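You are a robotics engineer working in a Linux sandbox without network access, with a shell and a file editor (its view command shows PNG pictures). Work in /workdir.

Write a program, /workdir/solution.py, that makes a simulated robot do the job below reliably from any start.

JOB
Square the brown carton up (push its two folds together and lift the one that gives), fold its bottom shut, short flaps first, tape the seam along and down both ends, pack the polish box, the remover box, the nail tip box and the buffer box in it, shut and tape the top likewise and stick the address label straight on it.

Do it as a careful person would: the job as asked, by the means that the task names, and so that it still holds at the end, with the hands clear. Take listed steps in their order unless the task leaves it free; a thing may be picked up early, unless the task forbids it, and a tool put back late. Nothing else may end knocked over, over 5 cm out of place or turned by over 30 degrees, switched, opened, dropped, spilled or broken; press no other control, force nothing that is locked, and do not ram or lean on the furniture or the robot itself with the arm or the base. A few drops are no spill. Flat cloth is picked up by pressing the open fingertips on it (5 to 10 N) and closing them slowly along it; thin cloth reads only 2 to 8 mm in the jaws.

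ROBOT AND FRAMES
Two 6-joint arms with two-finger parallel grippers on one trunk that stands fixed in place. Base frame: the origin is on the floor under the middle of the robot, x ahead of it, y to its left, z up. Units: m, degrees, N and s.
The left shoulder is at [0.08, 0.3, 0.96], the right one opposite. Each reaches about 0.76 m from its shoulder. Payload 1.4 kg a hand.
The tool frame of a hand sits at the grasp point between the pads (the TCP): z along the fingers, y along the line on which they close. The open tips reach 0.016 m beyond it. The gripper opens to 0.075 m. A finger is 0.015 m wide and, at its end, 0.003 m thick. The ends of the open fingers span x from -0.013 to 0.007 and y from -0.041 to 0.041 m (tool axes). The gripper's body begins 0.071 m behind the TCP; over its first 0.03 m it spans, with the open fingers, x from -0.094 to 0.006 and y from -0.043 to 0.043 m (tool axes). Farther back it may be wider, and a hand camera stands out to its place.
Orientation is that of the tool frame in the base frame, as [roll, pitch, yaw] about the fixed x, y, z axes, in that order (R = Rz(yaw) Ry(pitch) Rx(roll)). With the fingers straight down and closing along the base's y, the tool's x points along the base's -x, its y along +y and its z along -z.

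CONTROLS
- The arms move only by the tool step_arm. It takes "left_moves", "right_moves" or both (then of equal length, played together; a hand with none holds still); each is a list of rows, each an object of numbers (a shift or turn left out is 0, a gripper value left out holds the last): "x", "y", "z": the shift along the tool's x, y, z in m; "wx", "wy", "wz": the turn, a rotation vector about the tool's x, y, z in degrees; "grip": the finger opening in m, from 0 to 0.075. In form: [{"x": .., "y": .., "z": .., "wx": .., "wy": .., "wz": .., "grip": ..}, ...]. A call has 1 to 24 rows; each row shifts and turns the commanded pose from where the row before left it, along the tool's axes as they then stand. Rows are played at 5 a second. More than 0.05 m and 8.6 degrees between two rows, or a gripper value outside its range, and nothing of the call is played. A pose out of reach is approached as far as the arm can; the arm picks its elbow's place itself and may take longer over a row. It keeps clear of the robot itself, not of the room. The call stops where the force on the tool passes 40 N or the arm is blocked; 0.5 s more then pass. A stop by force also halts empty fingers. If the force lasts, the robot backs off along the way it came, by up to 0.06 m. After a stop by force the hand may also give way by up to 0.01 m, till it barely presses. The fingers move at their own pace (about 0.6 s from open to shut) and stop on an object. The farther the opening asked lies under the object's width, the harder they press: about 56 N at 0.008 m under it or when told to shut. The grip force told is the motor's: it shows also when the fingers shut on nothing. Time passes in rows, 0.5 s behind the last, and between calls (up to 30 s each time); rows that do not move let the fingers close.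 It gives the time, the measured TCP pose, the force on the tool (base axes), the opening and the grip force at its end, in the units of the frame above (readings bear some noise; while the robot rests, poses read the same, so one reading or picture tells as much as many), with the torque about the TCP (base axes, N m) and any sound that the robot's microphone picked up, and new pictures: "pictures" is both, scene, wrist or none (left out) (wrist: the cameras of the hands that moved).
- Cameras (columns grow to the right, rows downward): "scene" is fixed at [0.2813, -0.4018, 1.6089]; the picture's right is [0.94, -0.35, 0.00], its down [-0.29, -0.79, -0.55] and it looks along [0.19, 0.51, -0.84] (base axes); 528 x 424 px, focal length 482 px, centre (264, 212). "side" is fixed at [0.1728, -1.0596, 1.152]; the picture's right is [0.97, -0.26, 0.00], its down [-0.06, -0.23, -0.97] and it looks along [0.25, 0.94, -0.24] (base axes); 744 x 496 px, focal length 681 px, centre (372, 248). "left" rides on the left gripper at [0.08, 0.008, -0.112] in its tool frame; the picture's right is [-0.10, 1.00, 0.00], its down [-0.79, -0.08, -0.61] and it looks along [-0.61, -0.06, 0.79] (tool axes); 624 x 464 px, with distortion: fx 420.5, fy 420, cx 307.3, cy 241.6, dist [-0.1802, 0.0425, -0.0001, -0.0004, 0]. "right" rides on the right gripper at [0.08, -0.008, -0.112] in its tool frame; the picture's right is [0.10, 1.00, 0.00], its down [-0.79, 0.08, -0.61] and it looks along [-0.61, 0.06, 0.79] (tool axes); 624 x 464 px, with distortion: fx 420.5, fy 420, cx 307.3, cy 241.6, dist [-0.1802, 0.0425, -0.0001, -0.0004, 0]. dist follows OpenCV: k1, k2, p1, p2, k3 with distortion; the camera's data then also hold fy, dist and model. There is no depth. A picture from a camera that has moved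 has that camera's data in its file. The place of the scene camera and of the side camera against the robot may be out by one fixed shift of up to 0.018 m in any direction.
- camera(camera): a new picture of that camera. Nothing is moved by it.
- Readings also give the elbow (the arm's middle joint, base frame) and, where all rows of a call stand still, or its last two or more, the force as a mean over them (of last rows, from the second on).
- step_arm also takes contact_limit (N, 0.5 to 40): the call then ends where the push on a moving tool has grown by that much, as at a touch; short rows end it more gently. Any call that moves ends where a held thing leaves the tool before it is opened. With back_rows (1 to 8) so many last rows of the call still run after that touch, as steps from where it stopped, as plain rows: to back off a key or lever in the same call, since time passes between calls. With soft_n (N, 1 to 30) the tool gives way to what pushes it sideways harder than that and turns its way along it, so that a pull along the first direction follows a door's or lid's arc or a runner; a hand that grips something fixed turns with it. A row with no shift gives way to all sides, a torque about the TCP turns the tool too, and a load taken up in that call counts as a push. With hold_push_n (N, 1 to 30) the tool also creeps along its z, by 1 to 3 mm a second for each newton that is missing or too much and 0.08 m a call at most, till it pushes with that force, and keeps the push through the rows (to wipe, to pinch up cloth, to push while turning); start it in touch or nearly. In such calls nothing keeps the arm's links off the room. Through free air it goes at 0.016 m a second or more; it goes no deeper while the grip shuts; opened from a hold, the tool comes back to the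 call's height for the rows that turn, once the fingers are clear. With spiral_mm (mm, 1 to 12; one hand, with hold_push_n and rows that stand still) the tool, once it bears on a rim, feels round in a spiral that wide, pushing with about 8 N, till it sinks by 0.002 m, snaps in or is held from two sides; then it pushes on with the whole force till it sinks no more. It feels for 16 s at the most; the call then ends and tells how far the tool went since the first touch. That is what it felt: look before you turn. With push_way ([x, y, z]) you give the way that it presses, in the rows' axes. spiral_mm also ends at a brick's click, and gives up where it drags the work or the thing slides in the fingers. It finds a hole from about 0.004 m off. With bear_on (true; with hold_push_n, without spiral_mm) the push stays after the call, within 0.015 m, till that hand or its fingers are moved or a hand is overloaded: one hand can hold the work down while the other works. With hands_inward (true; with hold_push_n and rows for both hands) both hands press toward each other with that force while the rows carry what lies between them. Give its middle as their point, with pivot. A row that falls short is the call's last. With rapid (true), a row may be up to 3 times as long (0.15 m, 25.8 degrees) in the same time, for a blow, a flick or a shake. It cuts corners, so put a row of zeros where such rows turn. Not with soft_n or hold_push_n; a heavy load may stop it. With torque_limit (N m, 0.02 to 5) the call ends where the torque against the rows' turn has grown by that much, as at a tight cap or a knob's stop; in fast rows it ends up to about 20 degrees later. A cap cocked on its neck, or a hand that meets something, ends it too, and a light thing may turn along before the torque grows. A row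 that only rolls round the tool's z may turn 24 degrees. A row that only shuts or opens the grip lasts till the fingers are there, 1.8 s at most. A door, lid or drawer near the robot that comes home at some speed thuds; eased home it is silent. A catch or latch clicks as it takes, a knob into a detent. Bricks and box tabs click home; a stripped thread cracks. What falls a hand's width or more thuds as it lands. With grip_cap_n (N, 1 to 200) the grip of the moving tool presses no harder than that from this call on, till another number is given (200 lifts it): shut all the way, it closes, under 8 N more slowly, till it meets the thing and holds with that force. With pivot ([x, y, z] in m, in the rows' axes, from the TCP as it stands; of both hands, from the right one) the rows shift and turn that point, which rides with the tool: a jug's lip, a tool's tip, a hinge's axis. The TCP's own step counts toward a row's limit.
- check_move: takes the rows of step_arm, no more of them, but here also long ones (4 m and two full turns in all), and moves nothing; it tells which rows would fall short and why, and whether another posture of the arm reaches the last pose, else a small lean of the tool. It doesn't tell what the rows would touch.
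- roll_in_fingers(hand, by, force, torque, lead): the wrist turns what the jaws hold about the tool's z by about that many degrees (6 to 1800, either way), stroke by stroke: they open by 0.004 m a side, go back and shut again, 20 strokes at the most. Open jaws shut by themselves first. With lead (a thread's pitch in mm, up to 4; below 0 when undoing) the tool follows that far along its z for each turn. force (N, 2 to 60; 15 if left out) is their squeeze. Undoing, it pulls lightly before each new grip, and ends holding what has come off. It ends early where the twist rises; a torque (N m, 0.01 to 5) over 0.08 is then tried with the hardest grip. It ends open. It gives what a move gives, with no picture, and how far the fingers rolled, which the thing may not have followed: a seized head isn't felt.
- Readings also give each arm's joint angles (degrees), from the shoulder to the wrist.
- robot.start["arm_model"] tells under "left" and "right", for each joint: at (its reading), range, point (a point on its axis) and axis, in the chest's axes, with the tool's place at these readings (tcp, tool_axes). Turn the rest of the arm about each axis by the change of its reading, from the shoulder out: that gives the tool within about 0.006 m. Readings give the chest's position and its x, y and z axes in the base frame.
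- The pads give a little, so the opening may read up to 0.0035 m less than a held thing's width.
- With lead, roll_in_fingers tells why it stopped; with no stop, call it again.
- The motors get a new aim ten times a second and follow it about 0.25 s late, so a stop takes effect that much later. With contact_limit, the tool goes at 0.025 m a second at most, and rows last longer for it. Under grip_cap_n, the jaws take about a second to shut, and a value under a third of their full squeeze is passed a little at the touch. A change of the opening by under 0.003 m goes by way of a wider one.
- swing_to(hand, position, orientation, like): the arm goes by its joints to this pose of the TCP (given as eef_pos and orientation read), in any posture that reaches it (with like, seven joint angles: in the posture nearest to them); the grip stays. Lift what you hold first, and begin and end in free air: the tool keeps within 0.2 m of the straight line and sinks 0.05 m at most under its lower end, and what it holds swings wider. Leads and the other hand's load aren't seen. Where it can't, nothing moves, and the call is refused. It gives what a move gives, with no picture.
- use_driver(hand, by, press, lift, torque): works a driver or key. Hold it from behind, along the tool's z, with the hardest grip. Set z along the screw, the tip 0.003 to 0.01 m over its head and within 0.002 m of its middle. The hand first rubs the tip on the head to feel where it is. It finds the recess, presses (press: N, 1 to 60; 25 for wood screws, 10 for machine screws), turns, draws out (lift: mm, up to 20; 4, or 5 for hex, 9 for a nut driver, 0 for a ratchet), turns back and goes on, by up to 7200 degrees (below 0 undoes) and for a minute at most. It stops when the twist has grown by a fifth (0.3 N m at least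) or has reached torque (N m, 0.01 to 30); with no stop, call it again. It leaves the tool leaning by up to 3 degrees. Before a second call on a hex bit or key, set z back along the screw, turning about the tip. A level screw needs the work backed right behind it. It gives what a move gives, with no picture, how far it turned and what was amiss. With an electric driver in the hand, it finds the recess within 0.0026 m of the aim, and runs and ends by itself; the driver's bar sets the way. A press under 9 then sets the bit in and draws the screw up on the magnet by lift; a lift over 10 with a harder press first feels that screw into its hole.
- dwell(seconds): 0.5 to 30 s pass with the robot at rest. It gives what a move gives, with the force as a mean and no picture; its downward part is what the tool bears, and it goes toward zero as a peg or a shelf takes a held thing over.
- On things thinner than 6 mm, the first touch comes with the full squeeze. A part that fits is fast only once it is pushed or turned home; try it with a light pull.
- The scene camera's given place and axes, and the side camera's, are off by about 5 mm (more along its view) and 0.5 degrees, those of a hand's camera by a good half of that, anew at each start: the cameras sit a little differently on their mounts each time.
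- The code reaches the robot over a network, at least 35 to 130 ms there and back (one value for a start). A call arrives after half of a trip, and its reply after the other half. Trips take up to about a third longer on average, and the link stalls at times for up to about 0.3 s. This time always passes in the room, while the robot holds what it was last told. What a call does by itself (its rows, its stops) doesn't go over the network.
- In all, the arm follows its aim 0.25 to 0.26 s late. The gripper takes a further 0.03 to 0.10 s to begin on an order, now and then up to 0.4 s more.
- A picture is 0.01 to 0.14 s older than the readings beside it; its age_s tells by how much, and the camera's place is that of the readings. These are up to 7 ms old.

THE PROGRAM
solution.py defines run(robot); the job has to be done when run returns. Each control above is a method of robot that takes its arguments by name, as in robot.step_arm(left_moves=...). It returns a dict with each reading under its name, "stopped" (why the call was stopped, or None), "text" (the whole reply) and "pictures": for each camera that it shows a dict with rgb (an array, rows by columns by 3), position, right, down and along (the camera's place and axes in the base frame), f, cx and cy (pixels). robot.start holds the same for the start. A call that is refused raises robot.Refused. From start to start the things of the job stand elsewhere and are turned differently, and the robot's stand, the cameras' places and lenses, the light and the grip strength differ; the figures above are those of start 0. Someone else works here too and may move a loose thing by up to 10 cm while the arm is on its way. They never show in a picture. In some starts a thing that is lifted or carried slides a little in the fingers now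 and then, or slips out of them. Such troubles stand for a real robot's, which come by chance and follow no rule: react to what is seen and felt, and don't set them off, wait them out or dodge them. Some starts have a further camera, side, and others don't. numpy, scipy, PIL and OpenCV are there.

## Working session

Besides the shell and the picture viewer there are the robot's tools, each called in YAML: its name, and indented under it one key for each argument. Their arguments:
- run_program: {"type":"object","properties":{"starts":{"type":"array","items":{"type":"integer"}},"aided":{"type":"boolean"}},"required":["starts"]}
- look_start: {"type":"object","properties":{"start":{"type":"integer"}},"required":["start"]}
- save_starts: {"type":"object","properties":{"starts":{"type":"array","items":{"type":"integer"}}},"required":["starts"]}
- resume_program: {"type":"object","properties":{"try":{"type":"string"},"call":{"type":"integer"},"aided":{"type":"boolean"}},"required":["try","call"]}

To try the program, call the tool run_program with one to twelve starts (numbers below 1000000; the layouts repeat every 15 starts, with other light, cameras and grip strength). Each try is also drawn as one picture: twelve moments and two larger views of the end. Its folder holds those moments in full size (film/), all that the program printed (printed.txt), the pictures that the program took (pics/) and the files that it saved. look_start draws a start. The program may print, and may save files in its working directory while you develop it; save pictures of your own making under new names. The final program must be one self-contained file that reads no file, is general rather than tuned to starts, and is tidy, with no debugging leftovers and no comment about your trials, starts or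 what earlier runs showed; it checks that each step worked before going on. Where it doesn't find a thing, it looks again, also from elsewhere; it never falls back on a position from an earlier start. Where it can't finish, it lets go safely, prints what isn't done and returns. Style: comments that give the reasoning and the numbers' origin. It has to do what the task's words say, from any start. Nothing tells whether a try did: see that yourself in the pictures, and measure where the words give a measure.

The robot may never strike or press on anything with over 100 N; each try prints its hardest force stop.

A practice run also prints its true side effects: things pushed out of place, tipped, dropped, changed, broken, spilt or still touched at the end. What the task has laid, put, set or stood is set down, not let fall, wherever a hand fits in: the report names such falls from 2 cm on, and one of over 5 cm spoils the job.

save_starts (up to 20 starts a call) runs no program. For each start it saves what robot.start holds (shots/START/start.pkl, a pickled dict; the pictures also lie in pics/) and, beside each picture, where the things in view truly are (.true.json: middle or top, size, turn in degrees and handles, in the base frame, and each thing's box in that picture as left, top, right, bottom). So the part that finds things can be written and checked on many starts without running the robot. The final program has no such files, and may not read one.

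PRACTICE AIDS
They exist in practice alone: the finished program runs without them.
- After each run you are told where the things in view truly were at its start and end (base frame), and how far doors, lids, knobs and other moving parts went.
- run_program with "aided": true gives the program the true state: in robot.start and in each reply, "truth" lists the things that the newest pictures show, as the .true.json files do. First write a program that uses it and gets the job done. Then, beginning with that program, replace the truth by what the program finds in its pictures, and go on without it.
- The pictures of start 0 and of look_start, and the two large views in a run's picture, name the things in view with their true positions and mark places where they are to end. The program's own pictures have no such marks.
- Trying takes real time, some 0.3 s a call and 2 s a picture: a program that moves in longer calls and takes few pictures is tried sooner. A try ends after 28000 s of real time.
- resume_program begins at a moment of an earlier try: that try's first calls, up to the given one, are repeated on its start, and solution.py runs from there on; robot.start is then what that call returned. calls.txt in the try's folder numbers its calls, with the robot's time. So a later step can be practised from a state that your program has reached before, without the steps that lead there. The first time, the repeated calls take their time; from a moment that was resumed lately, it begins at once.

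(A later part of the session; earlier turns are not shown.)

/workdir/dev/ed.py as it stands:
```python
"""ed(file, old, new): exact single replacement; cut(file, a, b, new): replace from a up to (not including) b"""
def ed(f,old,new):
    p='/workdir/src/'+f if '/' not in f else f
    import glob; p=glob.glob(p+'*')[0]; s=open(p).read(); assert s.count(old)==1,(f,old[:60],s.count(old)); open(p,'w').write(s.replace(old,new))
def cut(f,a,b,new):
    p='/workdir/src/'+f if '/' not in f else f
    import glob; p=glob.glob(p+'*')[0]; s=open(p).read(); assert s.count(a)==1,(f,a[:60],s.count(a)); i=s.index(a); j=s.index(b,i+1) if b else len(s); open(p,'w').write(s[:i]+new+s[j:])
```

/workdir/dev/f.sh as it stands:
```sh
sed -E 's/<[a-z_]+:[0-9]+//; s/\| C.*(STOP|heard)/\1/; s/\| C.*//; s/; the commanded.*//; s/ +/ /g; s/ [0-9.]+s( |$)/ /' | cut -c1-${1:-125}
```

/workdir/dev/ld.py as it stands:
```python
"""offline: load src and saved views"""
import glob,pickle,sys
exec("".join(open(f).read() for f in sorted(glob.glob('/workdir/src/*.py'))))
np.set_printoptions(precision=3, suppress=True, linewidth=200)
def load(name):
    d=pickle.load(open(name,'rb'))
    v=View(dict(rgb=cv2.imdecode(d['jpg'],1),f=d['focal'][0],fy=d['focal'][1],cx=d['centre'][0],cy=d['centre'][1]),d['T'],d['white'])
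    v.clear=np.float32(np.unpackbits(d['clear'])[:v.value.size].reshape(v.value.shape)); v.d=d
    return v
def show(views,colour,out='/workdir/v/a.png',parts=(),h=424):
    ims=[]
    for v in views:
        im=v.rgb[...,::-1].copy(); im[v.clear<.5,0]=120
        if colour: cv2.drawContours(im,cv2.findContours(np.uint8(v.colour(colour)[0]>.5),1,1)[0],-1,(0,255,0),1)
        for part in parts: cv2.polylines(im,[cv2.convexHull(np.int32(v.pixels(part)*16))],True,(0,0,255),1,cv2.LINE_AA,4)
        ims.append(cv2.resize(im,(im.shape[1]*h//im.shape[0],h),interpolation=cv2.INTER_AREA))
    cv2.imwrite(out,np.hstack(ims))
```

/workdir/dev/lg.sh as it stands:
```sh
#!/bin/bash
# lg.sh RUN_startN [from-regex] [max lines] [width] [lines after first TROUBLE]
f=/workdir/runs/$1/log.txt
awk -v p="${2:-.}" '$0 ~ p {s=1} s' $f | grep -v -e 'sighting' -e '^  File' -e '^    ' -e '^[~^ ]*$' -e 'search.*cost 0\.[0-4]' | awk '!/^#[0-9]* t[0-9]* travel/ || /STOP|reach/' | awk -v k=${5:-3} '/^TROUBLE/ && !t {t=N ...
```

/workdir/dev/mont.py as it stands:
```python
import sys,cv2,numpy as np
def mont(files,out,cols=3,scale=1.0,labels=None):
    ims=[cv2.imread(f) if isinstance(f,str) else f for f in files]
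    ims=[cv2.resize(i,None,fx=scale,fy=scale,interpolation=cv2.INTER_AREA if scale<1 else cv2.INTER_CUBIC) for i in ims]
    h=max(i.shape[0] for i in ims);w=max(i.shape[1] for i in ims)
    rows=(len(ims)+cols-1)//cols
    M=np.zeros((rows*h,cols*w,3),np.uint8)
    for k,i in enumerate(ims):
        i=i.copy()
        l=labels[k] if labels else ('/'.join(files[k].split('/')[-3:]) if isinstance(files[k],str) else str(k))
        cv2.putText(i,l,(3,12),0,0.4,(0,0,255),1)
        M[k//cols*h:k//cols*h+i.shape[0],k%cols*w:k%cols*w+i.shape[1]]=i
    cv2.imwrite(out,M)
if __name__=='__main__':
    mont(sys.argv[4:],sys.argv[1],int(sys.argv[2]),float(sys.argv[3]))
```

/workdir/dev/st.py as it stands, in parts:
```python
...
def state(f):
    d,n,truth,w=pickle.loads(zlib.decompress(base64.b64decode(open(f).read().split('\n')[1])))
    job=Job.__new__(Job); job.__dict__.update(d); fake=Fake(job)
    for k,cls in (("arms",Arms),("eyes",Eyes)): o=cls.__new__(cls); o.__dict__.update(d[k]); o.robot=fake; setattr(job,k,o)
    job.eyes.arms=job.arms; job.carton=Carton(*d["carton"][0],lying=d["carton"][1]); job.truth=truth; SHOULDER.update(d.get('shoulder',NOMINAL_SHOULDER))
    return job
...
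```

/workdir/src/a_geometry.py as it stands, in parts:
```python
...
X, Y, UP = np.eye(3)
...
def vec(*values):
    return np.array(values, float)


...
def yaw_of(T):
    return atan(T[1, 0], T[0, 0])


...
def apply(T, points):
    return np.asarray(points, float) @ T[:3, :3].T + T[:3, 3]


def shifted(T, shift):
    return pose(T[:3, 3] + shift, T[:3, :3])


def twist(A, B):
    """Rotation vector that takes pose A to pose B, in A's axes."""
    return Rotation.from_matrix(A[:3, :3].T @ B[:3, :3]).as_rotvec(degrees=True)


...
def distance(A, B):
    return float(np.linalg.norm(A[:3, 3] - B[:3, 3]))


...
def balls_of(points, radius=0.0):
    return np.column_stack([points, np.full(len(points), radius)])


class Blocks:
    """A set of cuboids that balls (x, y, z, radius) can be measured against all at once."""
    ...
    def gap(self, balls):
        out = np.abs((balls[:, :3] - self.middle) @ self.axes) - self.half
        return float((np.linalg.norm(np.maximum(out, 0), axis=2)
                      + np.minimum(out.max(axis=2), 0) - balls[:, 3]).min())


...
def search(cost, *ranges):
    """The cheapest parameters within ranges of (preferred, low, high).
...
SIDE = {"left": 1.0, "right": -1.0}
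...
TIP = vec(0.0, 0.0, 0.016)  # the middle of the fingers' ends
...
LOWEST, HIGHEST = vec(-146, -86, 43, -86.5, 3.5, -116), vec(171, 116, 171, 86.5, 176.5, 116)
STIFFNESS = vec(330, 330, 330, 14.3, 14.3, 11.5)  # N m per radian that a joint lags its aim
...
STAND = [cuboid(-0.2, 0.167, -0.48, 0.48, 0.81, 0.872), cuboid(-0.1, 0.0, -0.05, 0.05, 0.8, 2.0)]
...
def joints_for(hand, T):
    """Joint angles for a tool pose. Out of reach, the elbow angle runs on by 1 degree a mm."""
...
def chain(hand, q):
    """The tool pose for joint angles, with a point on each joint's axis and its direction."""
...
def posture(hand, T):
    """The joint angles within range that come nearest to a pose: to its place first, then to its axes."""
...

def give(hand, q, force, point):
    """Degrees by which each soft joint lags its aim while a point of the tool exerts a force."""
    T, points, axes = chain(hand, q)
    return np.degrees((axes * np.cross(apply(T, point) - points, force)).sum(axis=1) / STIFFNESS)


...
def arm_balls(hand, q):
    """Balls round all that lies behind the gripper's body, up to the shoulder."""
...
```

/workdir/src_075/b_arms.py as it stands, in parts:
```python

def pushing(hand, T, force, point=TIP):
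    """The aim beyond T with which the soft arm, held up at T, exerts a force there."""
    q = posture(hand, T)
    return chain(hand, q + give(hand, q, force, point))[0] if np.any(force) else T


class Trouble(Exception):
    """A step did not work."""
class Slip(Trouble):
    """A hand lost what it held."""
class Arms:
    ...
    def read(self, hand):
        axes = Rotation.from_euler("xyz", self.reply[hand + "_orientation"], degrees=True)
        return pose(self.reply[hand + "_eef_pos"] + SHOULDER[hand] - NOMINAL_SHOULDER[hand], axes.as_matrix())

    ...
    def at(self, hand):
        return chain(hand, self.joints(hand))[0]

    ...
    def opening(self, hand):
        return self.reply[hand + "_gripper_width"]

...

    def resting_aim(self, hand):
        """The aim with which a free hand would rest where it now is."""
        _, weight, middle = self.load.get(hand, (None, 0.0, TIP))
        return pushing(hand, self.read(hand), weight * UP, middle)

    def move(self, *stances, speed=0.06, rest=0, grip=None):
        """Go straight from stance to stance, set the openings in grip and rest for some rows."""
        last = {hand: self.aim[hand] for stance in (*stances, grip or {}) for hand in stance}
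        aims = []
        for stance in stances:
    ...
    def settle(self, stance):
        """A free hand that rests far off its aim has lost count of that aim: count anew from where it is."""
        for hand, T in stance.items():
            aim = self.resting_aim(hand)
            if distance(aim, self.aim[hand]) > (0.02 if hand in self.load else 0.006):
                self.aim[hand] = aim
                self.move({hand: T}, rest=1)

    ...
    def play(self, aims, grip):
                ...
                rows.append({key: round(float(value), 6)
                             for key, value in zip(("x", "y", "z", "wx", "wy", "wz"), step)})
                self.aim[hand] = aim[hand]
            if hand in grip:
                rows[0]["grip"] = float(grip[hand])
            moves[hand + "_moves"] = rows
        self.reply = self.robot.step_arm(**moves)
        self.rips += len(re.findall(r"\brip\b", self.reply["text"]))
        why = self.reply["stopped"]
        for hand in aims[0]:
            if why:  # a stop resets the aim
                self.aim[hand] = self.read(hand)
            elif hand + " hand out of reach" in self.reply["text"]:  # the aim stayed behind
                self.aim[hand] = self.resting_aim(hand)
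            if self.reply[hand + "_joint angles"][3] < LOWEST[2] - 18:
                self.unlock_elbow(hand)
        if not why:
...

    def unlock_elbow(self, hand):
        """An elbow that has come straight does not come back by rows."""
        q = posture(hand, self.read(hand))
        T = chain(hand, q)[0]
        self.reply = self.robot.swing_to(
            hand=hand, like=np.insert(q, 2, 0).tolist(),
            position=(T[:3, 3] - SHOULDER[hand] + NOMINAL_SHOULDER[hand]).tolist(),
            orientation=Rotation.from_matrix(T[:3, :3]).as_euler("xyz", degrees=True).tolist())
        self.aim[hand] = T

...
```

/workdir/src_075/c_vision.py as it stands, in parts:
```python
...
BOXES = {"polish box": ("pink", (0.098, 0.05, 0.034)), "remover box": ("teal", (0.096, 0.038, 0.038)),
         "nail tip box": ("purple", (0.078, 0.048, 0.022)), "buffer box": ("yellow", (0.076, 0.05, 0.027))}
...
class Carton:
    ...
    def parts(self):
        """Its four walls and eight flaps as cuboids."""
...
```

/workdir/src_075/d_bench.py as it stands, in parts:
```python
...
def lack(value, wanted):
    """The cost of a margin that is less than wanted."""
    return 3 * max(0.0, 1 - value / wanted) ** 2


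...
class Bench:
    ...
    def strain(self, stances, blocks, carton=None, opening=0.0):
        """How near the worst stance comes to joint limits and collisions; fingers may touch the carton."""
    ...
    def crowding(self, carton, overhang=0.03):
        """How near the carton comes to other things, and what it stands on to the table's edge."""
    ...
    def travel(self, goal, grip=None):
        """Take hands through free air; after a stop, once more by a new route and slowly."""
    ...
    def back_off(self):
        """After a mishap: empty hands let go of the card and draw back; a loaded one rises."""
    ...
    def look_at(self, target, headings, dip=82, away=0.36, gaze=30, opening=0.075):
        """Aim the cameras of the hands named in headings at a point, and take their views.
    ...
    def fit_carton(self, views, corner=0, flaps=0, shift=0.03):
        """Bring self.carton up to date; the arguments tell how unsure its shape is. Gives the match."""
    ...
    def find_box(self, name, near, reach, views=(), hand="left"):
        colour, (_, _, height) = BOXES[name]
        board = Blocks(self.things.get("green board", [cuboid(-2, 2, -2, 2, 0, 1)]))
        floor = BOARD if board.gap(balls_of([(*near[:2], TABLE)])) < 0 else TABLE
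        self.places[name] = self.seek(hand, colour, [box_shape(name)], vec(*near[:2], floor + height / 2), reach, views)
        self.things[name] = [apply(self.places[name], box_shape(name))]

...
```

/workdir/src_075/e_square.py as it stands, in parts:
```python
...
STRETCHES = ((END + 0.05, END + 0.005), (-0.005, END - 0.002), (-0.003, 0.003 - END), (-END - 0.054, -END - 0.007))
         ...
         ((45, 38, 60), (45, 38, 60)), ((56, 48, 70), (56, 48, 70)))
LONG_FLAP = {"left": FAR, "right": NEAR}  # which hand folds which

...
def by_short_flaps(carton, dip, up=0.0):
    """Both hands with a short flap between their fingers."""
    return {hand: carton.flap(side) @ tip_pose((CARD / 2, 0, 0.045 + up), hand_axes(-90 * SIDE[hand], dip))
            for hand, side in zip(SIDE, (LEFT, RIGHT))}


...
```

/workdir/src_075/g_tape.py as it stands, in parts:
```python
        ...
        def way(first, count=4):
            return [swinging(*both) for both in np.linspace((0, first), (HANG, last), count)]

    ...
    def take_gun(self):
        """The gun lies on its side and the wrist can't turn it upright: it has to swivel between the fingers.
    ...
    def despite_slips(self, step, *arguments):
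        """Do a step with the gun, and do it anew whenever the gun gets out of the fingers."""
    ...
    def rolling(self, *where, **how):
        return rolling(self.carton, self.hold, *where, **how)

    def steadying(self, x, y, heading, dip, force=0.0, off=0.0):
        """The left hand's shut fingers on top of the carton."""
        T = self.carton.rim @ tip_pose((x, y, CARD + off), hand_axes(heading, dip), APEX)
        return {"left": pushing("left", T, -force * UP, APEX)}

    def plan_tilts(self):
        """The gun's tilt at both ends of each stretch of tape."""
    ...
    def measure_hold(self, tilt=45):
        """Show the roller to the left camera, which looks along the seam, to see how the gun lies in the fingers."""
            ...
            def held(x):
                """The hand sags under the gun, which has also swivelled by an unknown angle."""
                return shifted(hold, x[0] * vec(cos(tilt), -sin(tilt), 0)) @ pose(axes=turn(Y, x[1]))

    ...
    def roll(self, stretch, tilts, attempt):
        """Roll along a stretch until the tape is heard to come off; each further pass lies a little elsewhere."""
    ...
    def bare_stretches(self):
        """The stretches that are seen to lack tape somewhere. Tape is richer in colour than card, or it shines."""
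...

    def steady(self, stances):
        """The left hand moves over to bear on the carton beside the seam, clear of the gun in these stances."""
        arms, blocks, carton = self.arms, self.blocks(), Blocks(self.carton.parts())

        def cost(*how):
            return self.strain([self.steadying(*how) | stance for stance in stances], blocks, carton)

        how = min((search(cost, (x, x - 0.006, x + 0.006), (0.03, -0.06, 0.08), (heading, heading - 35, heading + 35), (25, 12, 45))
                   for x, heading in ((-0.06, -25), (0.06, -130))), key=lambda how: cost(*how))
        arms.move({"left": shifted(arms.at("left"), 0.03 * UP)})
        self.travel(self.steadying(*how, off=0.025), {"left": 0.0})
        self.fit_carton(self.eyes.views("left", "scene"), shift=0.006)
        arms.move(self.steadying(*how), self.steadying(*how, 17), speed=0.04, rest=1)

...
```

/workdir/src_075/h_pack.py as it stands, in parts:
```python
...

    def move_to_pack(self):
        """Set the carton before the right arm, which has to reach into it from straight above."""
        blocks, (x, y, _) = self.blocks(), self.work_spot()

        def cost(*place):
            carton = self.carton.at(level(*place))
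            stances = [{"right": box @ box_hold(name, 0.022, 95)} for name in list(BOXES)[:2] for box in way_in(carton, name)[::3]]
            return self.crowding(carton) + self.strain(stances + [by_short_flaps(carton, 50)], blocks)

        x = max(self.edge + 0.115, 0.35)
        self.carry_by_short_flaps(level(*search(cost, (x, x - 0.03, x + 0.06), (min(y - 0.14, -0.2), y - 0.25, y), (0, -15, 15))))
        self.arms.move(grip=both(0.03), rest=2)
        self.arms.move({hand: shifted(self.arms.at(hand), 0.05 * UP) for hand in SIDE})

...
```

```bash
cd /workdir; cat > /tmp/t2.py <<'E'
exec(open('/workdir/dev/st.py').read())
np.set_printoptions(precision=1,suppress=True,linewidth=200)
L=[];M=[];k=0
for f in sorted(glob.glob('runs/07[2-5]*_start*/state_*.txt')):
    try: a=state(f).arms
    except Exception as e: continue
    for h in SIDE:
        q=joints_for(h,a.read(h)); T,p,ax=chain(h,q); F=np.array(a.reply[h+'_ft_force']); t=np.array(a.reply[h+'_wrist_torque'])
        tau=-(ax*(np.cross(T[:3,3]-p,F)+t)).sum(1); lag=joints_for(h,a.aim[h])-q
        est=chain(h,q+np.degrees(tau/STIFFNESS))[0]
        L.append(lag);M.append(tau)
        if np.linalg.norm(F)>5 or k%12==0: print(f[5:30],h[0],F,'aim-read',1000*(a.aim[h]-a.read(h))[:3,3],'aim-est',1000*(a.aim[h]-est)[:3,3],twist(est,a.aim[h]))
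        k+=1
L=np.array(L);M=np.array(M)
for i in range(6):
    r=L[:,i]-np.degrees(M[:,i]/STIFFNESS[i]); print(i,'%.2f %.2f %.2f'%(np.median(abs(L[:,i])),np.median(abs(r)),np.percentile(abs(r),90)))
E
python3 /tmp/t2.py | cut -c1-170 | tail -42
```

```text
072_start7/state_survey.t l [-0.5  0.4  0.3] aim-read [ 0.7 -1.2  0.3] aim-est [-1.3 -0.4  0.3] [-0.6  0.5 -0. ]
072_start8/state_jobshut_ l [ 0.9 -0.9  9.2] aim-read [ -8.5  14.6 -11.8] aim-est [-1.4  1.3  0.1] [ 0.5  0.3 -1. ]
072_start8/state_shut_fla l [ 1.3  0.  13.4] aim-read [ -6.9  16.7 -14.4] aim-est [ 3.5 -0.3  2.6] [-0.7 -0.2  0.3]
072_start8/state_stand_bo l [ 0.8 -1.2  0.9] aim-read [ 0.7 -0.3  0.6] aim-est [ 5.  -5.3  2. ] [-0.4 -1.6 -0. ]
072_start9/state_jobshut_ l [ 1.4 -0.6 10.2] aim-read [-10.4  17.  -15.5] aim-est [-0.1  1.1 -0.1] [-0.   0.6 -0.6]
072_start9/state_jobtape_ l [-0.8  1.2 -0.5] aim-read [ 1.1 -1.8 -1.2] aim-est [-3.4  2.3 -2.3] [ 1.1  1.2 -0.1]
072_start9/state_shut_fla l [ 1.6  0.4 13.5] aim-read [ -7.5  17.9 -18.9] aim-est [ 4.7 -0.4  2. ] [-1.   0.2  0.6]
072_start9/state_stick_la l [ 0.1 -0.3 -0.4] aim-read [1.5 1.  1.8] aim-est [1.  0.4 1.2] [-0.3  0.5 -0.1]
075_start15/state_jobshut l [ 0.5  0.6 12.8] aim-read [-11.3  16.6 -12. ] aim-est [-6.1  3.   2.1] [ 0.9  1.1 -1.4]
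075_start15/state_jobtape l [-1.3  0.4 -0.4] aim-read [-2.2  0.2  4.5] aim-est [-8.5  2.3  3.7] [ 1.4  1.  -0.5]
075_start15/state_shut_fl l [ 0.  -0.1 14.5] aim-read [ -8.9  15.7 -15.8] aim-est [-4.8 -1.   2.3] [ 0.5  0.4 -1.1]
075_start15/state_survey. l [-0.5  0.4 -0.7] aim-read [-0.9  0.6  0. ] aim-est [-3.4  1.  -0.3] [-0.8  0.5 -0.1]
075_start18/state_jobshut l [ 2.  -0.6 12.5] aim-read [ -8.1  15.5 -13.8] aim-est [ 6.1 -3.1  3.5] [-1.  -0.1  0.3]
075_start18/state_shut_fl l [ 0.9 -0.3 11.7] aim-read [ -5.9  17.7 -16.6] aim-est [2.8 1.1 0. ] [-0.9  0.5  0.2]
075_start20/state_jobshut l [ 1.1 -0.2 11.6] aim-read [ -5.5  17.5 -14.4] aim-est [2.5 1.5 1.5] [-0.3  0.2 -0.6]
075_start20/state_shut_fl l [ 1.2  1.5 12.8] aim-read [ -5.6  18.2 -17.8] aim-est [ 3.   5.3 -0.6] [-0.3  0.9 -0.9]
075_start20/state_survey. l [-1.1  0.4  0.1] aim-read [-0.   0.3 -1. ] aim-est [-5.2  2.6 -1.3] [-1.1  1.   0.1]
075_start21/state_jobshut l [ 1.7 -0.6 13. ] aim-read [ -9.9  17.3 -15.9] aim-est [ 0.2 -1.5  2. ] [ 0.1  0.3 -0.4]
075_start21/state_shut_fl l [-0.1  1.3 13.6] aim-read [ -6.7  18.3 -17.6] aim-est [-4.   4.7 -1. ] [ 0.9  0.7 -1.4]
075_start21/state_square_ l [-0.9  1.  -0.6] aim-read [-0.7  0.9  0.6] aim-est [-5.2  5.2 -0.2] [ 0.6  1.3 -0.3]
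075_start22/state_shut_fl l [ 0.9  0.4 13.7] aim-read [ -7.6  18.9 -20.4] aim-est [0.9 2.1 1.6] [-0.8 -0.  -0.5]
075_start22/state_square_ l [ 0.3 -0.2  1.5] aim-read [0.5 0.5 0.2] aim-est [ 2.6 -0.9  1.6] [-0.1 -0.6  0.4]
075_start23/state_shut_fl l [-0.3 -0.8 13.7] aim-read [ -5.   15.8 -15.9] aim-est [-3.6 -2.4  3.2] [ 0.5 -0.7 -1.4]
075_start23/state_survey. l [0.3 0.3 0.2] aim-read [-0.5 -0.2  0. ] aim-est [ 0.7 -0.3  0.1] [ 0.3 -0.2 -0.3]
075_start25/state_jobshut l [ 0.2 -1.2  8.9] aim-read [ -6.6  14.4 -13.4] aim-est [-1.4  1.4 -1.6] [ 0.5 -0.3 -0.3]
075_start25/state_shut_fl l [ 2.3 -0.2 15.5] aim-read [ -5.9  16.1 -17. ] aim-est [ 7.1 -3.9  4. ] [-1.4 -0.8  1.1]
075_start25/state_stand_b l [-0.4 -0.7  1.1] aim-read [ 0.3 -1.6  1.1] aim-est [ 0.4 -4.   1.7] [ 0.3 -0.7 -0.3]
075_start26/state_jobshut l [ 1.3  0.7 12.4] aim-read [-10.1  15.6 -12.4] aim-est [-2.2  2.5  1.4] [-0.3  1.  -0.9]
075_start26/state_jobtape l [-1.2  0.6 -0.5] aim-read [-1.6 -1.3  1.5] aim-est [-7.5  1.2  0.7] [ 1.5  0.7 -0.9]
075_start26/state_shut_fl l [ 1.7  2.9 17. ] aim-read [ -7.8  16.3 -14.6] aim-est [-0.3  2.8  2.6] [-0.2  0.8 -0.5]
075_start26/state_stick_l l [-1.   0.2 -0.2] aim-read [-1.2 -1.4  2.2] aim-est [-4.6  0.1  1.6] [ 0.3  1.3 -0.5]
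075_start27/state_shut_fl l [ 0.3  1.2 14. ] aim-read [ -5.2  16.4 -15.7] aim-est [-3.7  2.8  0.8] [ 0.8  0.7 -1.2]
075_start27/state_survey. l [-0.3  1.1  0.2] aim-read [0.4 0.  0. ] aim-est [-1.7  3.4 -0.1] [-1.1 -0.3  0.3]
075_start29/state_jobshut l [ 0.  -0.6 11.8] aim-read [-14.1  15.1 -12.7] aim-est [-9.1  0.2  1.9] [ 1.2  0.  -1.2]
075_start29/state_shut_fl l [ 0.9  1.  13.7] aim-read [-10.5  15.1 -16.7] aim-est [-3.3  0.9  0.6] [ 0.5  0.6 -0.6]
075_start29/state_square_ l [-2.   0.7  0.3] aim-read [-0.6 -0.1  0.2] aim-est [-8.7  4.1 -0.1] [ 1.   1.8 -0.2]
0 0.16 0.17 0.47
1 0.25 0.22 0.75
2 0.33 0.31 0.97
3 0.26 0.84 1.83
4 0.21 0.30 0.77
5 0.23 0.29 0.70
```

```bash
cd /workdir; cat > /tmp/e.py <<'E'
exec(open('/workdir/dev/ed.py').read())
ed('a_','''def give(hand, q, force, point):
    """Degrees by which each soft joint lags its aim while a point of the tool exerts a force."""''','''def give(hand, q, force, point, torque=0.0):
    """Degrees by which each soft joint lags its aim while a point of the tool exerts a force."""''')
ed('a_',"(axes * np.cross(apply(T, point) - points, force))","(axes * (np.cross(apply(T, point) - points, force) + torque))")
ed('b_',"def pushing(hand, T, force, point=TIP):","def pushing(hand, T, force, point=TIP, torque=0.0):")
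ed('b_',"give(hand, q, force, point))[0] if","give(hand, q, force, point, torque))[0] if")
cut('b_','    def resting_aim','    def move','''    def resting_aim(self, hand):
        """The aim with which a hand would rest where it now is. Up to 6 N, what it feels may be mere friction."""
        _, weight, middle = self.load.get(hand, (None, 0.0, TIP))
        force, torque = -np.array([self.reply[hand + "_ft_force"], self.reply[hand + "_wrist_torque"]])
        if np.linalg.norm(force - weight * UP) > 6:
            return pushing(hand, self.read(hand), force, (0, 0, 0), torque)
        return pushing(hand, self.read(hand), weight * UP, middle)

''')
ed('b_','"""A free hand that rests far off its aim has lost count of that aim: count anew from where it is."""','"""A hand that rests far off its aim for no reason has lost count of that aim: count anew."""')
cut('b_','        why = self.reply["stopped"]','    def unlock_elbow','''        why = self.reply["stopped"] or ""
        emptied = [hand for hand in held if "held thing left" in why and self.opening(hand) < held[hand] - 0.006]
        for hand in SIDE:
            if hand in emptied:
                self.load.pop(hand, None)
            if why or hand + " hand out of reach" in self.reply["text"]:  # its aim was reset, or stayed behind
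                self.aim[hand] = self.resting_aim(hand)
            if self.reply[hand + "_joint angles"][3] < LOWEST[2] - 18:
                self.unlock_elbow(hand)
        if emptied:
            raise Slip(why)
        row = re.search(r"row (\\d+)", why)
        done = min(int(row.group(1)), len(aims)) if row else len(aims)
        # Two stops are harmless: a flap that slides off an open finger counts as a lost thing,
        # and an arm that keeps up with its aim, but has much play, as blocked.
        keeps_up = all(distance(T, self.read(hand)) < 0.04 for hand, T in aims[done - 1].items())
        if why and "held thing left" not in why and not ("blocked;" in why and keeps_up):
            raise Trouble(why)
        return done

''')
cut('g_','    def steady(self',None,'''    def plan_steadying(self, at_seam, at_wall):
        """How the left hand can bear on the carton beside the seam, and on it, with the gun in these stances."""
        blocks, carton, stand = self.blocks(), Blocks(self.carton.parts()), Blocks(STAND)

        def cost(*how):
            aim = posture("left", self.steadying(BESIDE_SEAM, *how, 17)["left"])  # even an aim must not meet the robot
            return lack(stand.gap(arm_balls("left", aim)), 0.04) + self.strain(
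                [self.steadying(BESIDE_SEAM, *how) | gun for gun in at_seam]
                + [self.steadying(0, *how) | gun for gun in at_wall], blocks, carton)

        return search(cost, (0.025, 0.0, 0.06), (-20, -60, 10), (25, 12, 45))

    def steady(self, x, how):
        self.arms.move(self.steadying(x, *how, off=0.012), self.steadying(x, *how), self.steadying(x, *how, 17), rest=1)

    def lay_tape(self, bare, attempt):
        """Two strips that overlap in the middle: the first has to hold the flaps before the left hand can leave them."""
        arms = self.arms
        views = self.look_at(self.carton.frame[:3, 3], {"right": yaw_of(self.carton.spot) + 75}, away=0.38)
        self.fit_carton(views + self.eyes.views("scene"), shift=0.015)
        self.take_gun()
        if arms.reply["left_ft_force"][2] < 6:  # a stop has ended its push
            arms.move({"left": pushing("left", arms.at("left"), -18 * UP)})
        self.measure_hold()
        tilts = self.plan_tilts()

        def over(*ends, off=0.022):
            return [self.rolling(STRETCHES[stretch][end], tilts[stretch, end], off=off) for stretch, end in ends]

        if 2 in bare:
            self.roll(2, tilts[2], attempt)
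        if 3 in bare:
            arms.move(*over((2, 1), (3, 1)))
            self.roll(3, tilts[3], attempt)
        arms.move(*over((2, 1), off=0.03))
        if not bare & {0, 1}:
            return
        how = self.plan_steadying(over((1, 0), (1, 1), off=0.0), over((0, 0), (0, 1), off=0.0))
        arms.move({"left": shifted(arms.at("left"), 0.03 * UP)})
        self.travel(self.steadying(BESIDE_SEAM, *how, off=0.025), {"left": 0.0})
        self.fit_carton(self.eyes.views("left", "scene"), shift=0.006)
        self.steady(BESIDE_SEAM, how)
        arms.move(*over((1, 0)), speed=0.1)
        if 1 in bare:
            self.roll(1, tilts[1], attempt)
        if 0 in bare:  # only friction holds the carton against this push, so the hand bears down in line with it
            arms.move(*over((1, 1), (0, 1)), self.steadying(BESIDE_SEAM, *how), self.steadying(BESIDE_SEAM, *how, off=0.012))
            self.steady(0, how)
            self.roll(0, tilts[0], attempt)
            arms.move(self.steadying(0, *how), *[self.steadying(x, *how, off=0.012) for x in (0, BESIDE_SEAM)])
        arms.move(*over((1, 1), (1, 0)), *over((2, 1), off=0.04), speed=0.1)

    def tape_seam(self):
        arms, bare, rips = self.arms, set(range(len(STRETCHES))), self.arms.rips
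        for attempt in range(5):
            if attempt:  # from high up, as untaped flaps spring back
                self.travel(self.steadying(0, 0.055, -90, 45, off=0.06), {"left": 0.052})
                self.steady(0, (0.055, -90, 45))
            try:
                self.despite_slips(self.lay_tape, bare, min(attempt, 2) * (arms.rips > rips))
                arms.move({"left": arms.at("left")}, {"left": shifted(arms.at("left"), 0.03 * UP)})
            except Trouble:
                self.back_off()
            self.despite_slips(self.put_gun_back)
            if arms.rips > rips:
                bare = self.bare_stretches()
            if not bare:
                return
        raise Trouble("the tape has gaps")
''')
ed('e_','LONG_FLAP = ','BESIDE_SEAM = -0.06  # where the left hand holds the near flap down while the gun passes\nLONG_FLAP = ')
E
python3 /tmp/e.py; cat src/h_pack.py; dev/lg.sh 075_start21 "thud" 34 190 30
```

```text
    # ----- packing

    def pick(self, hand, name, behind, dips, leans):
        """Take a box across its width, so far behind its middle; gives the hand's pose in the box's frame."""
        arms, width = self.arms, BOXES[name][1][1]

        def gripping(heading, dip, lean):
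            box, hold = self.places[name], box_hold(name, behind, dip)
            end = level(0, 0, 180 * (cos(heading - yaw_of(box)) < 0), 0)  # its two ends look alike
            return box @ end @ tip_pose(apply(hold, TIP), turn(X, lean) @ hold[:3, :3])

        def plan():
            blocks = Blocks(sum((parts for thing, parts in self.things.items() if thing not in (name, "green board")),
                                self.carton.parts()))

            def way(*how):
                T = gripping(*how)
                return [{hand: shifted(T @ pose(-0.03 * UP), 0.04 * UP)}, {hand: T}]

            how = min((search(lambda *how: self.strain(way(*how), blocks, None, 0.075), (end, end, end), dips, leans)
                       for end in yaw_of(self.places[name]) + vec(0, 180)), key=lambda how: self.strain(way(*how), blocks, None, 0.075) + abs(how[2]) / 20)
            return way(*how)[0], *how

        how = self.close_in(name, plan, lambda *where: self.find_box(name, *where, hand), {hand: 0.075})
        T = gripping(*how)
        arms.move({hand: shifted(T, 0.03 * UP)}, {hand: T}, rest=1)
        if not 0.016 < arms.shut(hand, force=22) < width + 0.008:
            arms.move(grip={hand: 0.075}, rest=3)
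            raise Trouble(f"the {name} is not between the fingers")
        hold = box_hold(name, behind, how[1])
        arms.load[hand] = apply(inv(hold), box_shape(name)), 0.6, inv(hold)[:3, 3]
        self.taken_from[hand] = T
        del self.things[name]
        arms.move({hand: shifted(T, 0.05 * UP)}, speed=0.1)
        return hold

    def set_down(self, hand, name, hold, way):
        """Bring the held box along a way of its poses, and let go of it at the last."""
        arms, stances = self.arms, [{hand: box @ hold} for box in way]
        self.travel(stances[0])
        arms.move(*stances[1:], speed=0.05, rest=2)
        self.expect(stances[-1], 0.02, f"the {name} does not go down to its place")
        del arms.load[hand]
        if arms.opening(hand) < 0.01:
            raise Trouble(f"the {name} slipped out of the fingers")
        arms.move(grip={hand: arms.opening(hand) + 0.015}, rest=3)
        arms.move(*stances[-2::-1], speed=0.08)
        self.places[name] = way[-1]
        self.things[name] = [apply(way[-1], box_shape(name))]

    def hand_over(self, name):
        """The left hand sets a box down beside the carton, where the right one can take it from above."""
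        hold = self.pick("left", name, 0.0, (70, 35, 95), (0, -20, 20))
        blocks = Blocks(sum(self.things.values(), self.carton.parts()))
        height = BOXES[name][1][2]

        def cost(*place):
            box = level(*place, TABLE + height / 2)
            corners = apply(box, box_shape(name))
            return (lack(corners[:, 0].min() - self.edge, 0.03) + lack(blocks.gap(balls_of(corners)), 0.025)
                    + sum(self.strain([{hand: shifted(box @ T, lift * UP)} for lift in (0, 0.07)], blocks, None, 0.075)
                          for hand, T in (("left", hold), ("right", box_hold(name, 0.022, 95)))))

        x, y, _ = apply(self.carton.spot, (0, END + 0.09, 0))
        box = level(*search(cost, (x, x - 0.12, x + 0.1), (y, y - 0.05, y + 0.08), (-10, -60, 40)), TABLE + height / 2)
        self.set_down("left", name, hold, [shifted(box, 0.05 * UP), box])

    def move_to_pack(self):
        """Set the carton before the right arm, which has to reach into it from straight above."""
        blocks, (x, y, _) = self.blocks(), self.work_spot()

        def cost(*place):
            carton = self.carton.at(level(*place))
            stances = [{"right": box @ box_hold(name, 0.022, 95)} for name in list(BOXES)[:2] for box in way_in(carton, name)[::3]]
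            return self.crowding(carton) + self.strain(stances + [by_short_flaps(carton, 50)], blocks)

        x = max(self.edge + 0.115, 0.35)
        self.carry_by_short_flaps(level(*search(cost, (x, x - 0.03, x + 0.06), (min(y - 0.14, -0.2), y - 0.25, y), (0, -15, 15))))
        self.arms.move(grip=both(0.03), rest=2)
        self.arms.move({hand: shifted(self.arms.at(hand), 0.05 * UP) for hand in SIDE})

    def is_inside(self, name):
        """Look into the carton for a box, leaving out what the walls and flaps hide."""
        box = way_in(self.carton, name)[-1]
        views = self.look_at(box[:3, 3], {"right": yaw_of(self.carton.spot)}, 108, 0.36, 28) + self.eyes.views("scene")
        self.fit_carton(views, flaps=4, shift=0.01)
        for view in views:
            for side in range(4):
                if apply(inv(self.carton.wall(side)[0]), view.T[:3, 3])[0] > 0:
                    view.hide(self.carton.parts()[3 * side:3 * side + 2], 0.004)
        # In the brown shade only a part of it keeps its colour.
        windows = [(view.draw([apply(box, box_shape(name))]) * view.clear, view.colour(BOXES[name][0])[0]) for view in views]
        return sum((window * has).sum() for window, has in windows) > 0.08 * sum(window.sum() for window, _ in windows)

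    def put_in(self, name):
        if np.linalg.norm((self.places[name][:3, 3] - SHOULDER["right"])[:2]) > 0.44:
            self.park("right")
            self.hand_over(name)
        self.park("left")
        hold = self.pick("right", name, 0.022, (95, 95, 95), (0, 0, 0))
        self.approach(lambda: ({"right": way_in(self.carton, name)[0] @ hold},))
        self.set_down("right", name, hold, way_in(self.carton, name))

    def pack(self):
        self.move_to_pack()
        for name in BOXES:
            for _ in range(5):
                self.see_carton(flaps=6)
                try:
                    self.put_in(name)
                    break
                except Trouble:
                    self.back_off()
                self.lower_loads()
                if self.is_inside(name):
                    break
                self.find_box(name, self.places[name][:3, 3], 0.4, self.eyes.views(*self.eyes.fixed))
            else:
                raise Trouble(f"the {name} is not in the carton")
            self.things.pop(name, None)
        self.see_carton(flaps=6)
#325 follow:832 R[.353 -.228 .963] e[13 44 24] w22 | C[.361 -.238 .79 ] y-3 p-90 w88 bB90 lB90 STOP stopped in row 17 (right hand): the held thing left the tool; the commanded pose is now th
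TROUBLE follow:832 stopped in row 17 (right hand): the held thing left the tool; the commanded pose is now the measured
#326 back_off:871 L[.363 .352 1.104] e[2 -1 -4] w74 R[.353 -.228 .962] w34 
#327 back_off:875 L[.335 .344 1.177] w74 R[.344 -.229 1.047] w34 
 search look_at:895 -2.72 89.8 -.466 .34 cost .98
#328 follow:831 R[.308 -.251 1.01 ] w34 | C[.361 -.238 .79 ] y-3 p-90 w88 bB90 rB90 
#329 follow:832 R[.265 -.27 .97 ] w74 
 fit76 fit_carton:929 card m0.96 .361 -.241 -3.6 .2 1.2 3.9 -.0 true C[ .361 -.238 .79 ] y-3 p-90 w88 bB90 rB90
#334 follow:832 L[.315 .033 .974] e[5 -1 -4] w74 | C[.361 -.238 .79 ] y-3 p-90 w88 bB90 lB90 rB90 
 fit77 seek:1062 purple m1.00 .394 -.093 -13.3 true ([.396, -.092, .751], -12.0)
#337 follow:832 L[.268 -.064 .988] w74 R[.255 -.386 .975] w74 
 fit78 fit_carton:929 card m0.92 .361 -.237 -3.0 .2 1.5 3.5 1.4 true C[ .361 -.238 .79 ] y-3 p-90 w88 bB90 lB90 rB90
#341 follow:832 L[.356 .353 1.11 ] w74 | C[.361 -.238 .79 ] y-3 p-90 w88 bB90 fB90 rB90 
 search plan:1910 -13.3 95 0 cost 7.66 !!
 search plan:1910 167 95 0 cost 15.47 !!
#342 follow:832 R[.396 -.077 .962] w74 | C[.361 -.238 .79 ] y-3 p-90 w88 B90 
#343 follow:832 R[.397 -.086 .849] e[20 3 33] F[-2 0 6] w74 | C[.364 -.251 .79 ] y-7 p-90 w88 B90 lT6 STOP stopped in row 7 (right hand): the force on the tool passed its limit at 54 N (the 
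TROUBLE follow:832 stopped in row 7 (right hand): the force on the tool passed its limit at 54 N (the readings are from
#344 follow:832 R[.403 -.092 .842] e[25 -2 25] F[-1 0 6] w74 | C[.367 -.252 .79 ] y-9 p-90 w88 B90 lT6 STOP stopped in row 4 (right hand): the force on the tool passed its limit at 47 N (the
TROUBLE follow:832 stopped in row 4 (right hand): the force on the tool passed its limit at 47 N (the readings are from
#345 back_off:871 L[.354 .352 1.109] w74 R[.4 -.089 .843] F[-1 0 4] w74 | C[.367 -.252 .79 ] y-9 p-90 w88 B90 lT5 
#346 back_off:875 L[.323 .346 1.184] w74 R[.391 -.088 .927] e[-5 0 -1] w74 | C[.367 -.252 .79 ] y-9 p-90 w88 B90 
 search look_at:895 -2.59 89.8 -.466 .34 cost 1.02
#347 follow:832 R[.26 -.269 .972] e[-4 1 2] w74 | C[.367 -.251 .79 ] y-9 p-90 w88 bB90 lB90 rB90 
 fit79 fit_carton:929 card m0.97 .366 -.254 -8.8 .1 2.3 1.8 .0 true C[ .367 -.251 .79 ] y-9 p-90 w88 bB90 lB90 rB90
#352 follow:832 L[.314 -.013 .974] e[-5 0 -1] w74 
 fit80 seek:1062 purple m1.00 .396 -.092 -12.7 true ([.396, -.092, .751], -12.0)
#354 follow:832 L[.286 -.072 .984] w74 R[.247 -.395 .974] e[-6 0 -1] w74 
 fit81 fit_carton:929 card m0.88 .366 -.251 -8.7 .1 4.1 .2 -2.6 true C[ .367 -.251 .79 ] y-9 p-90 w88 bB90 lB90 rB90
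#358 follow:832 L[.357 .354 1.109] w74 | C[.367 -.251 .79 ] y-9 p-90 w88 bB90 fB90 rB90 
 search plan:1910 -12.7 95 0 cost 4.82 !!
 search plan:1910 167 95 0 cost 16.35 !!
```

```bash
cd /workdir; grep -n "^#32[0-5] " runs/075_start21/log.txt | sed -E 's/<[a-z_]+:[0-9]+//; s/\| C.*(STOP|heard)/\1/' | cut -c1-230; dev/lg.sh 075_start21 "^#358" 14 170 30; grep -h "heard.*thud" runs/0[5-7]*/log.txt -H | sed -E 's/\| C.*(STOP|heard)/\1/; s/runs.//; s/.log.txt//' | cut -c1-170; grep -l "held thing left" runs/0[5-7]*/log.txt | wc -l; ls runs/075_start21/ | grep -v "fit\|view\|state"; tail -5 runs/075_start21/printed.txt
```

```text
387:#320 t663 follow:832 R[.349 -.035 .817] e[-5 -1 0] F[0 0 1] w75 | C[.361 -.238 .79 ] y-3 p-90 r-0 w88 bB90 fB90 lB90 rB90 bT-2 fT1 lT0 
389:#322 t665 pick:1916 R[.351 -.032 .748] e[-4 -1 1] F[0 0 1] w75 
390:#323 t668 pick:1917 R[.35 -.032 .747] e[-5 -1 0] F[0 0 1] w47 
391:#324 t669 pick:1924 R[.351 -.032 .795] e[-3 -1 -2] F[1 0 -3] w47 
392:#325 t673 follow:832 R[.353 -.228 .963] e[13 44 24] F[2 0 1] w22 heard: thud
#358 follow:832 L[.357 .354 1.109] w74 | C[.367 -.251 .79 ] y-9 p-90 w88 bB90 fB90 rB90 
 search plan:1910 -12.7 95 0 cost 4.82 !!
 search plan:1910 167 95 0 cost 16.35 !!
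#359 follow:832 R[.399 -.094 .827] e[20 -5 11] F[3 3 30] w74 | C[.372 -.252 .797] y-9 p-84 w88 B90 fT-3 lT8 
#360 follow:832 R[.401 -.095 .826] e[22 -6 9] F[3 3 29] w74 | C[.373 -.252 .798] y-9 p-84 w88 B90 fT-3 lT9 
#361 travel:826 R[.41 -.096 .825] e[30 -7 9] w74 | C[.377 -.258 .79 ] y-15 p-90 w88 B90 lT4 STOP stopped in row 4 (right hand): the force on the tool passed its limit at 
TROUBLE travel:826 stopped in row 4 (right hand): the force on the tool passed its limit at 44 N (the readings are from
#362 back_off:871 L[.355 .355 1.106] w74 R[.406 -.093 .826] w74 | C[.377 -.258 .79 ] y-15 p-90 w88 B90 lT3 
#363 back_off:875 L[.324 .35 1.18 ] w74 R[.399 -.091 .907] e[-4 0 -3] w74 | C[.376 -.258 .79 ] y-14 p-90 w88 B90 
 search look_at:895 -8.24 89.8 -.436 .34 cost 1.02
#364 follow:832 R[.264 -.273 .97 ] w74 | C[.376 -.258 .79 ] y-14 p-90 w88 bB90 lB90 rB90 
 fit82 fit_carton:929 card m0.95 .376 -.260 -13.5 .4 2.9 .4 .5 true C[ .376 -.258 .79 ] y-14 p-90 w88 bB90 lB90 rB90
#369 follow:832 L[.32 -.011 .972] e[-4 1 -1] w74 
 fit83 seek:1062 purple m1.00 .395 -.092 -13.7 true ([.396, -.092, .751], -12.0)
067_start10:#154 t298 follow:783<travel:774 L[.362 .352 1.109] e[0 -1 2] F[0 -1 0] w0 heard: thud
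075_start21:#325 t673 follow:832<travel:821 R[.353 -.228 .963] e[13 44 24] F[2 0 1] w22 heard: thud
075_start22:#95 t154 follow:831<travel:821 L[.441 -.069 .861] e[5 -5 4] F[2 -2 0] w0 R[.522 -.389 .878] e[-3 4 2] F[-2 1 0] w0 heard: thud
10
calls.txt
film
film.png
log.txt
pics
printed.txt
solution.py
FAILED stick_label Trouble('nothing pink of the right size was found')
C[ 0.367 -0.166  0.79 ] y18 p-90 r0 w88 bB90 fB90 bT90 fT90 lT90 rT90
```

```bash
cd /workdir; cat > /tmp/e.py <<'E'
exec(open('/workdir/dev/ed.py').read())
cut('h_','            how = min((search(lambda','        how = self.close_in','''            def cost(*how):
                return self.strain(way(*how), blocks, None, 0.075)

            how = min((search(cost, (end, end, end), dips, leans) for end in yaw_of(self.places[name]) + vec(0, 180)),
                      key=lambda how: cost(*how) + abs(how[2]) / 20)
            if cost(*how) > 6:
                raise Trouble(f"the hand can't get at the {name}")
            return way(*how)[0], *how

''')
ed('h_','''    def move_to_pack(self):''','''    def room_for_boxes(self, carton):
        """The gap between the carton and the nearest box that is still to be packed."""
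        return Blocks(carton.parts()).gap(balls_of(np.vstack([self.things[name][0] for name in BOXES if name in self.things])))

    def move_to_pack(self):''')
ed('h_','''            return self.crowding(carton) + self.strain(stances + [by_short_flaps(carton, 50)], blocks)
''','''            return (self.crowding(carton) + 2 * lack(self.room_for_boxes(carton), 0.06)
                    + self.strain(stances + [by_short_flaps(carton, 50)], blocks))
''')
ed('h_','''                self.find_box(name, self.places[name][:3, 3], 0.4, self.eyes.views(*self.eyes.fixed))
''','''                self.find_box(name, self.places[name][:3, 3], 0.4, self.eyes.views(*self.eyes.fixed))
                if self.room_for_boxes(self.carton) < 0.04:
                    self.move_to_pack()
''')
E
python3 /tmp/e.py; dev/lg.sh 075_start16 "== square_up" 60 190 14 | grep -v "follow" | head -40; dev/mont.py v/a.png 3 1 runs/075_start16/film/*0[0567]*.png 2>&1 | tail -1; ls runs/075_start16/film
```

```text
== square_up (call 46)
 search opened_spot:1315 .497 -.178 -9.97 cost .99
 search opened_spot:1315 .497 -.178 -9.97 cost .99
 search plan_opening:1328 0 0 0 -.03 11 13.9 58 74.1 cost 12.81 !!
 search plan:1343 -.035 -14 -.505 72.6 81.1 cost .62
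 fit39 fit_carton:929 card m0.99 .499 -.180 2.2 true C[ .502 -.179 .746] y2 p-1 r1 w2
#52 make_room:1349 L[.464 .01 .762] R[.477 -.37 .761] 
#53 make_room:1350 L[.376 -.003 .752] R[.446 -.374 .757] | C[.444 -.183 .746] y11 p0 w2 
#54 make_room:1350 L[.376 -.002 .773] R[.446 -.374 .78 ] 
 fit40 fit_carton:929 card m0.98 .441 -.184 10.5 true C[ .444 -.183 .747] y11 p-0 w2
 search opened_spot:1315 .497 -.178 -9.97 cost .99
 search opened_spot:1315 .497 -.178 -9.97 cost .99
 search opened_spot:1315 .497 -.178 -9.97 cost .99
 fit41 fit_carton:929 card m1.00 .441 -.183 10.4 true C[ .444 -.183 .746] y11 p-1 r1 w2
#65 open_folds:1370 L[.387 .001 .761] R[.458 -.375 .761] 
#66 open_folds:1374 L[.387 .001 .743] e[0 0 5] F[-7 8 19] R[.458 -.374 .739] e[0 0 4] F[2 -1 7] 
#67 open_folds:1390 L[.389 -.012 .748] e[-9 22 -12] F[-2 5 0] R[.454 -.363 .748] e[7 -16 -3] F[3 -5 0] | C[.444 -.183 .747] y10 p-0 w2 
#68 open_folds:1392 L[.396 -.018 .754] e[-19 87 -68] F[-4 25 0] R[.451 -.357 .76 ] e[31 -66 -27] F[3 -23 1] | C[.445 -.184 .753] y9 p0 r1 w7 
#69 open_folds:1394 L[.392 -.009 .748] e[-6 23 -13] F[-2 4 0] R[.448 -.331 .835] e[5 -15 -3] F[0 -4 1] | C[.442 -.167 .79 ] y10 p-0 w38 
#70 open_folds:1397 L[.386 -.001 .751] e[-6 13 -8] R[.441 -.272 .879] e[3 -5 -1] | C[.435 -.133 .813] y11 p0 r1 w65 
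#71 open_folds:1399 L[.39 .01 .745] e[-106 78 -11] R[.442 -.291 .877] e[-17 -12 -12] | C[.435 -.139 .811] y9 p0 r-4 w49 STOP stopped in row 5 (left hand): the force on the tool passed its li
TROUBLE open_folds:1399 stopped in row 5 (left hand): the force on the tool passed its limit at 54 N (the readings are from 
#72 square_up:1296 L[.396 .008 .797] e[5 -7 1] R[.442 -.293 .927] | C[.439 -.165 .767] y7 p0 w18 
 fit42 fit_carton:929 card m0.99 .437 -.167 7.1 17.1 true C[ .439 -.165 .767] y7 p-1 w18
 search opened_spot:1315 .497 -.178 -9.97 cost .99
 search opened_spot:1315 .497 -.178 -9.97 cost .99
 fit43 fit_carton:929 card m0.97 .438 -.166 6.8 true C[ .439 -.165 .767] y7 p-0 w18
#84 open_folds:1370 L[.39 .018 .764] R[.438 -.352 .799] 
#85 open_folds:1390 L[.393 .008 .749] e[-6 23 -10] F[0 4 -1] R[.434 -.34 .789] e[5 -10 -1] F[2 -6 2] | C[.439 -.163 .767] y7 p0 r1 w18 
#86 open_folds:1392 L[.397 .001 .756] e[-14 78 -50] F[-4 24 0] R[.431 -.336 .789] e[21 -50 -15] F[2 -21 6] | C[.44 -.165 .769] y6 p0 r2 w19 
#87 open_folds:1394 L[.394 .007 .751] e[-7 30 -13] F[-2 7 0] R[.431 -.315 .837] e[7 -15 -3] F[1 -7 3] | C[.438 -.151 .792] y6 p-0 r1 w40 
#88 open_folds:1397 L[.391 .012 .756] e[-3 11 -4] R[.426 -.255 .881] | C[.433 -.12 .817] y7 p-0 r3 w70 
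dev/mont.py: line 2: `def mont(files,out,cols=3,scale=1.0,labels=None):'
00_0s.png
01_16s.png
02_43s.png
03_66s.png
04_102s.png
05_121s.png
06_158s.png
07_184s.png
08_214s.png
09_252s.png
10_288s.png
11_315s.png
```

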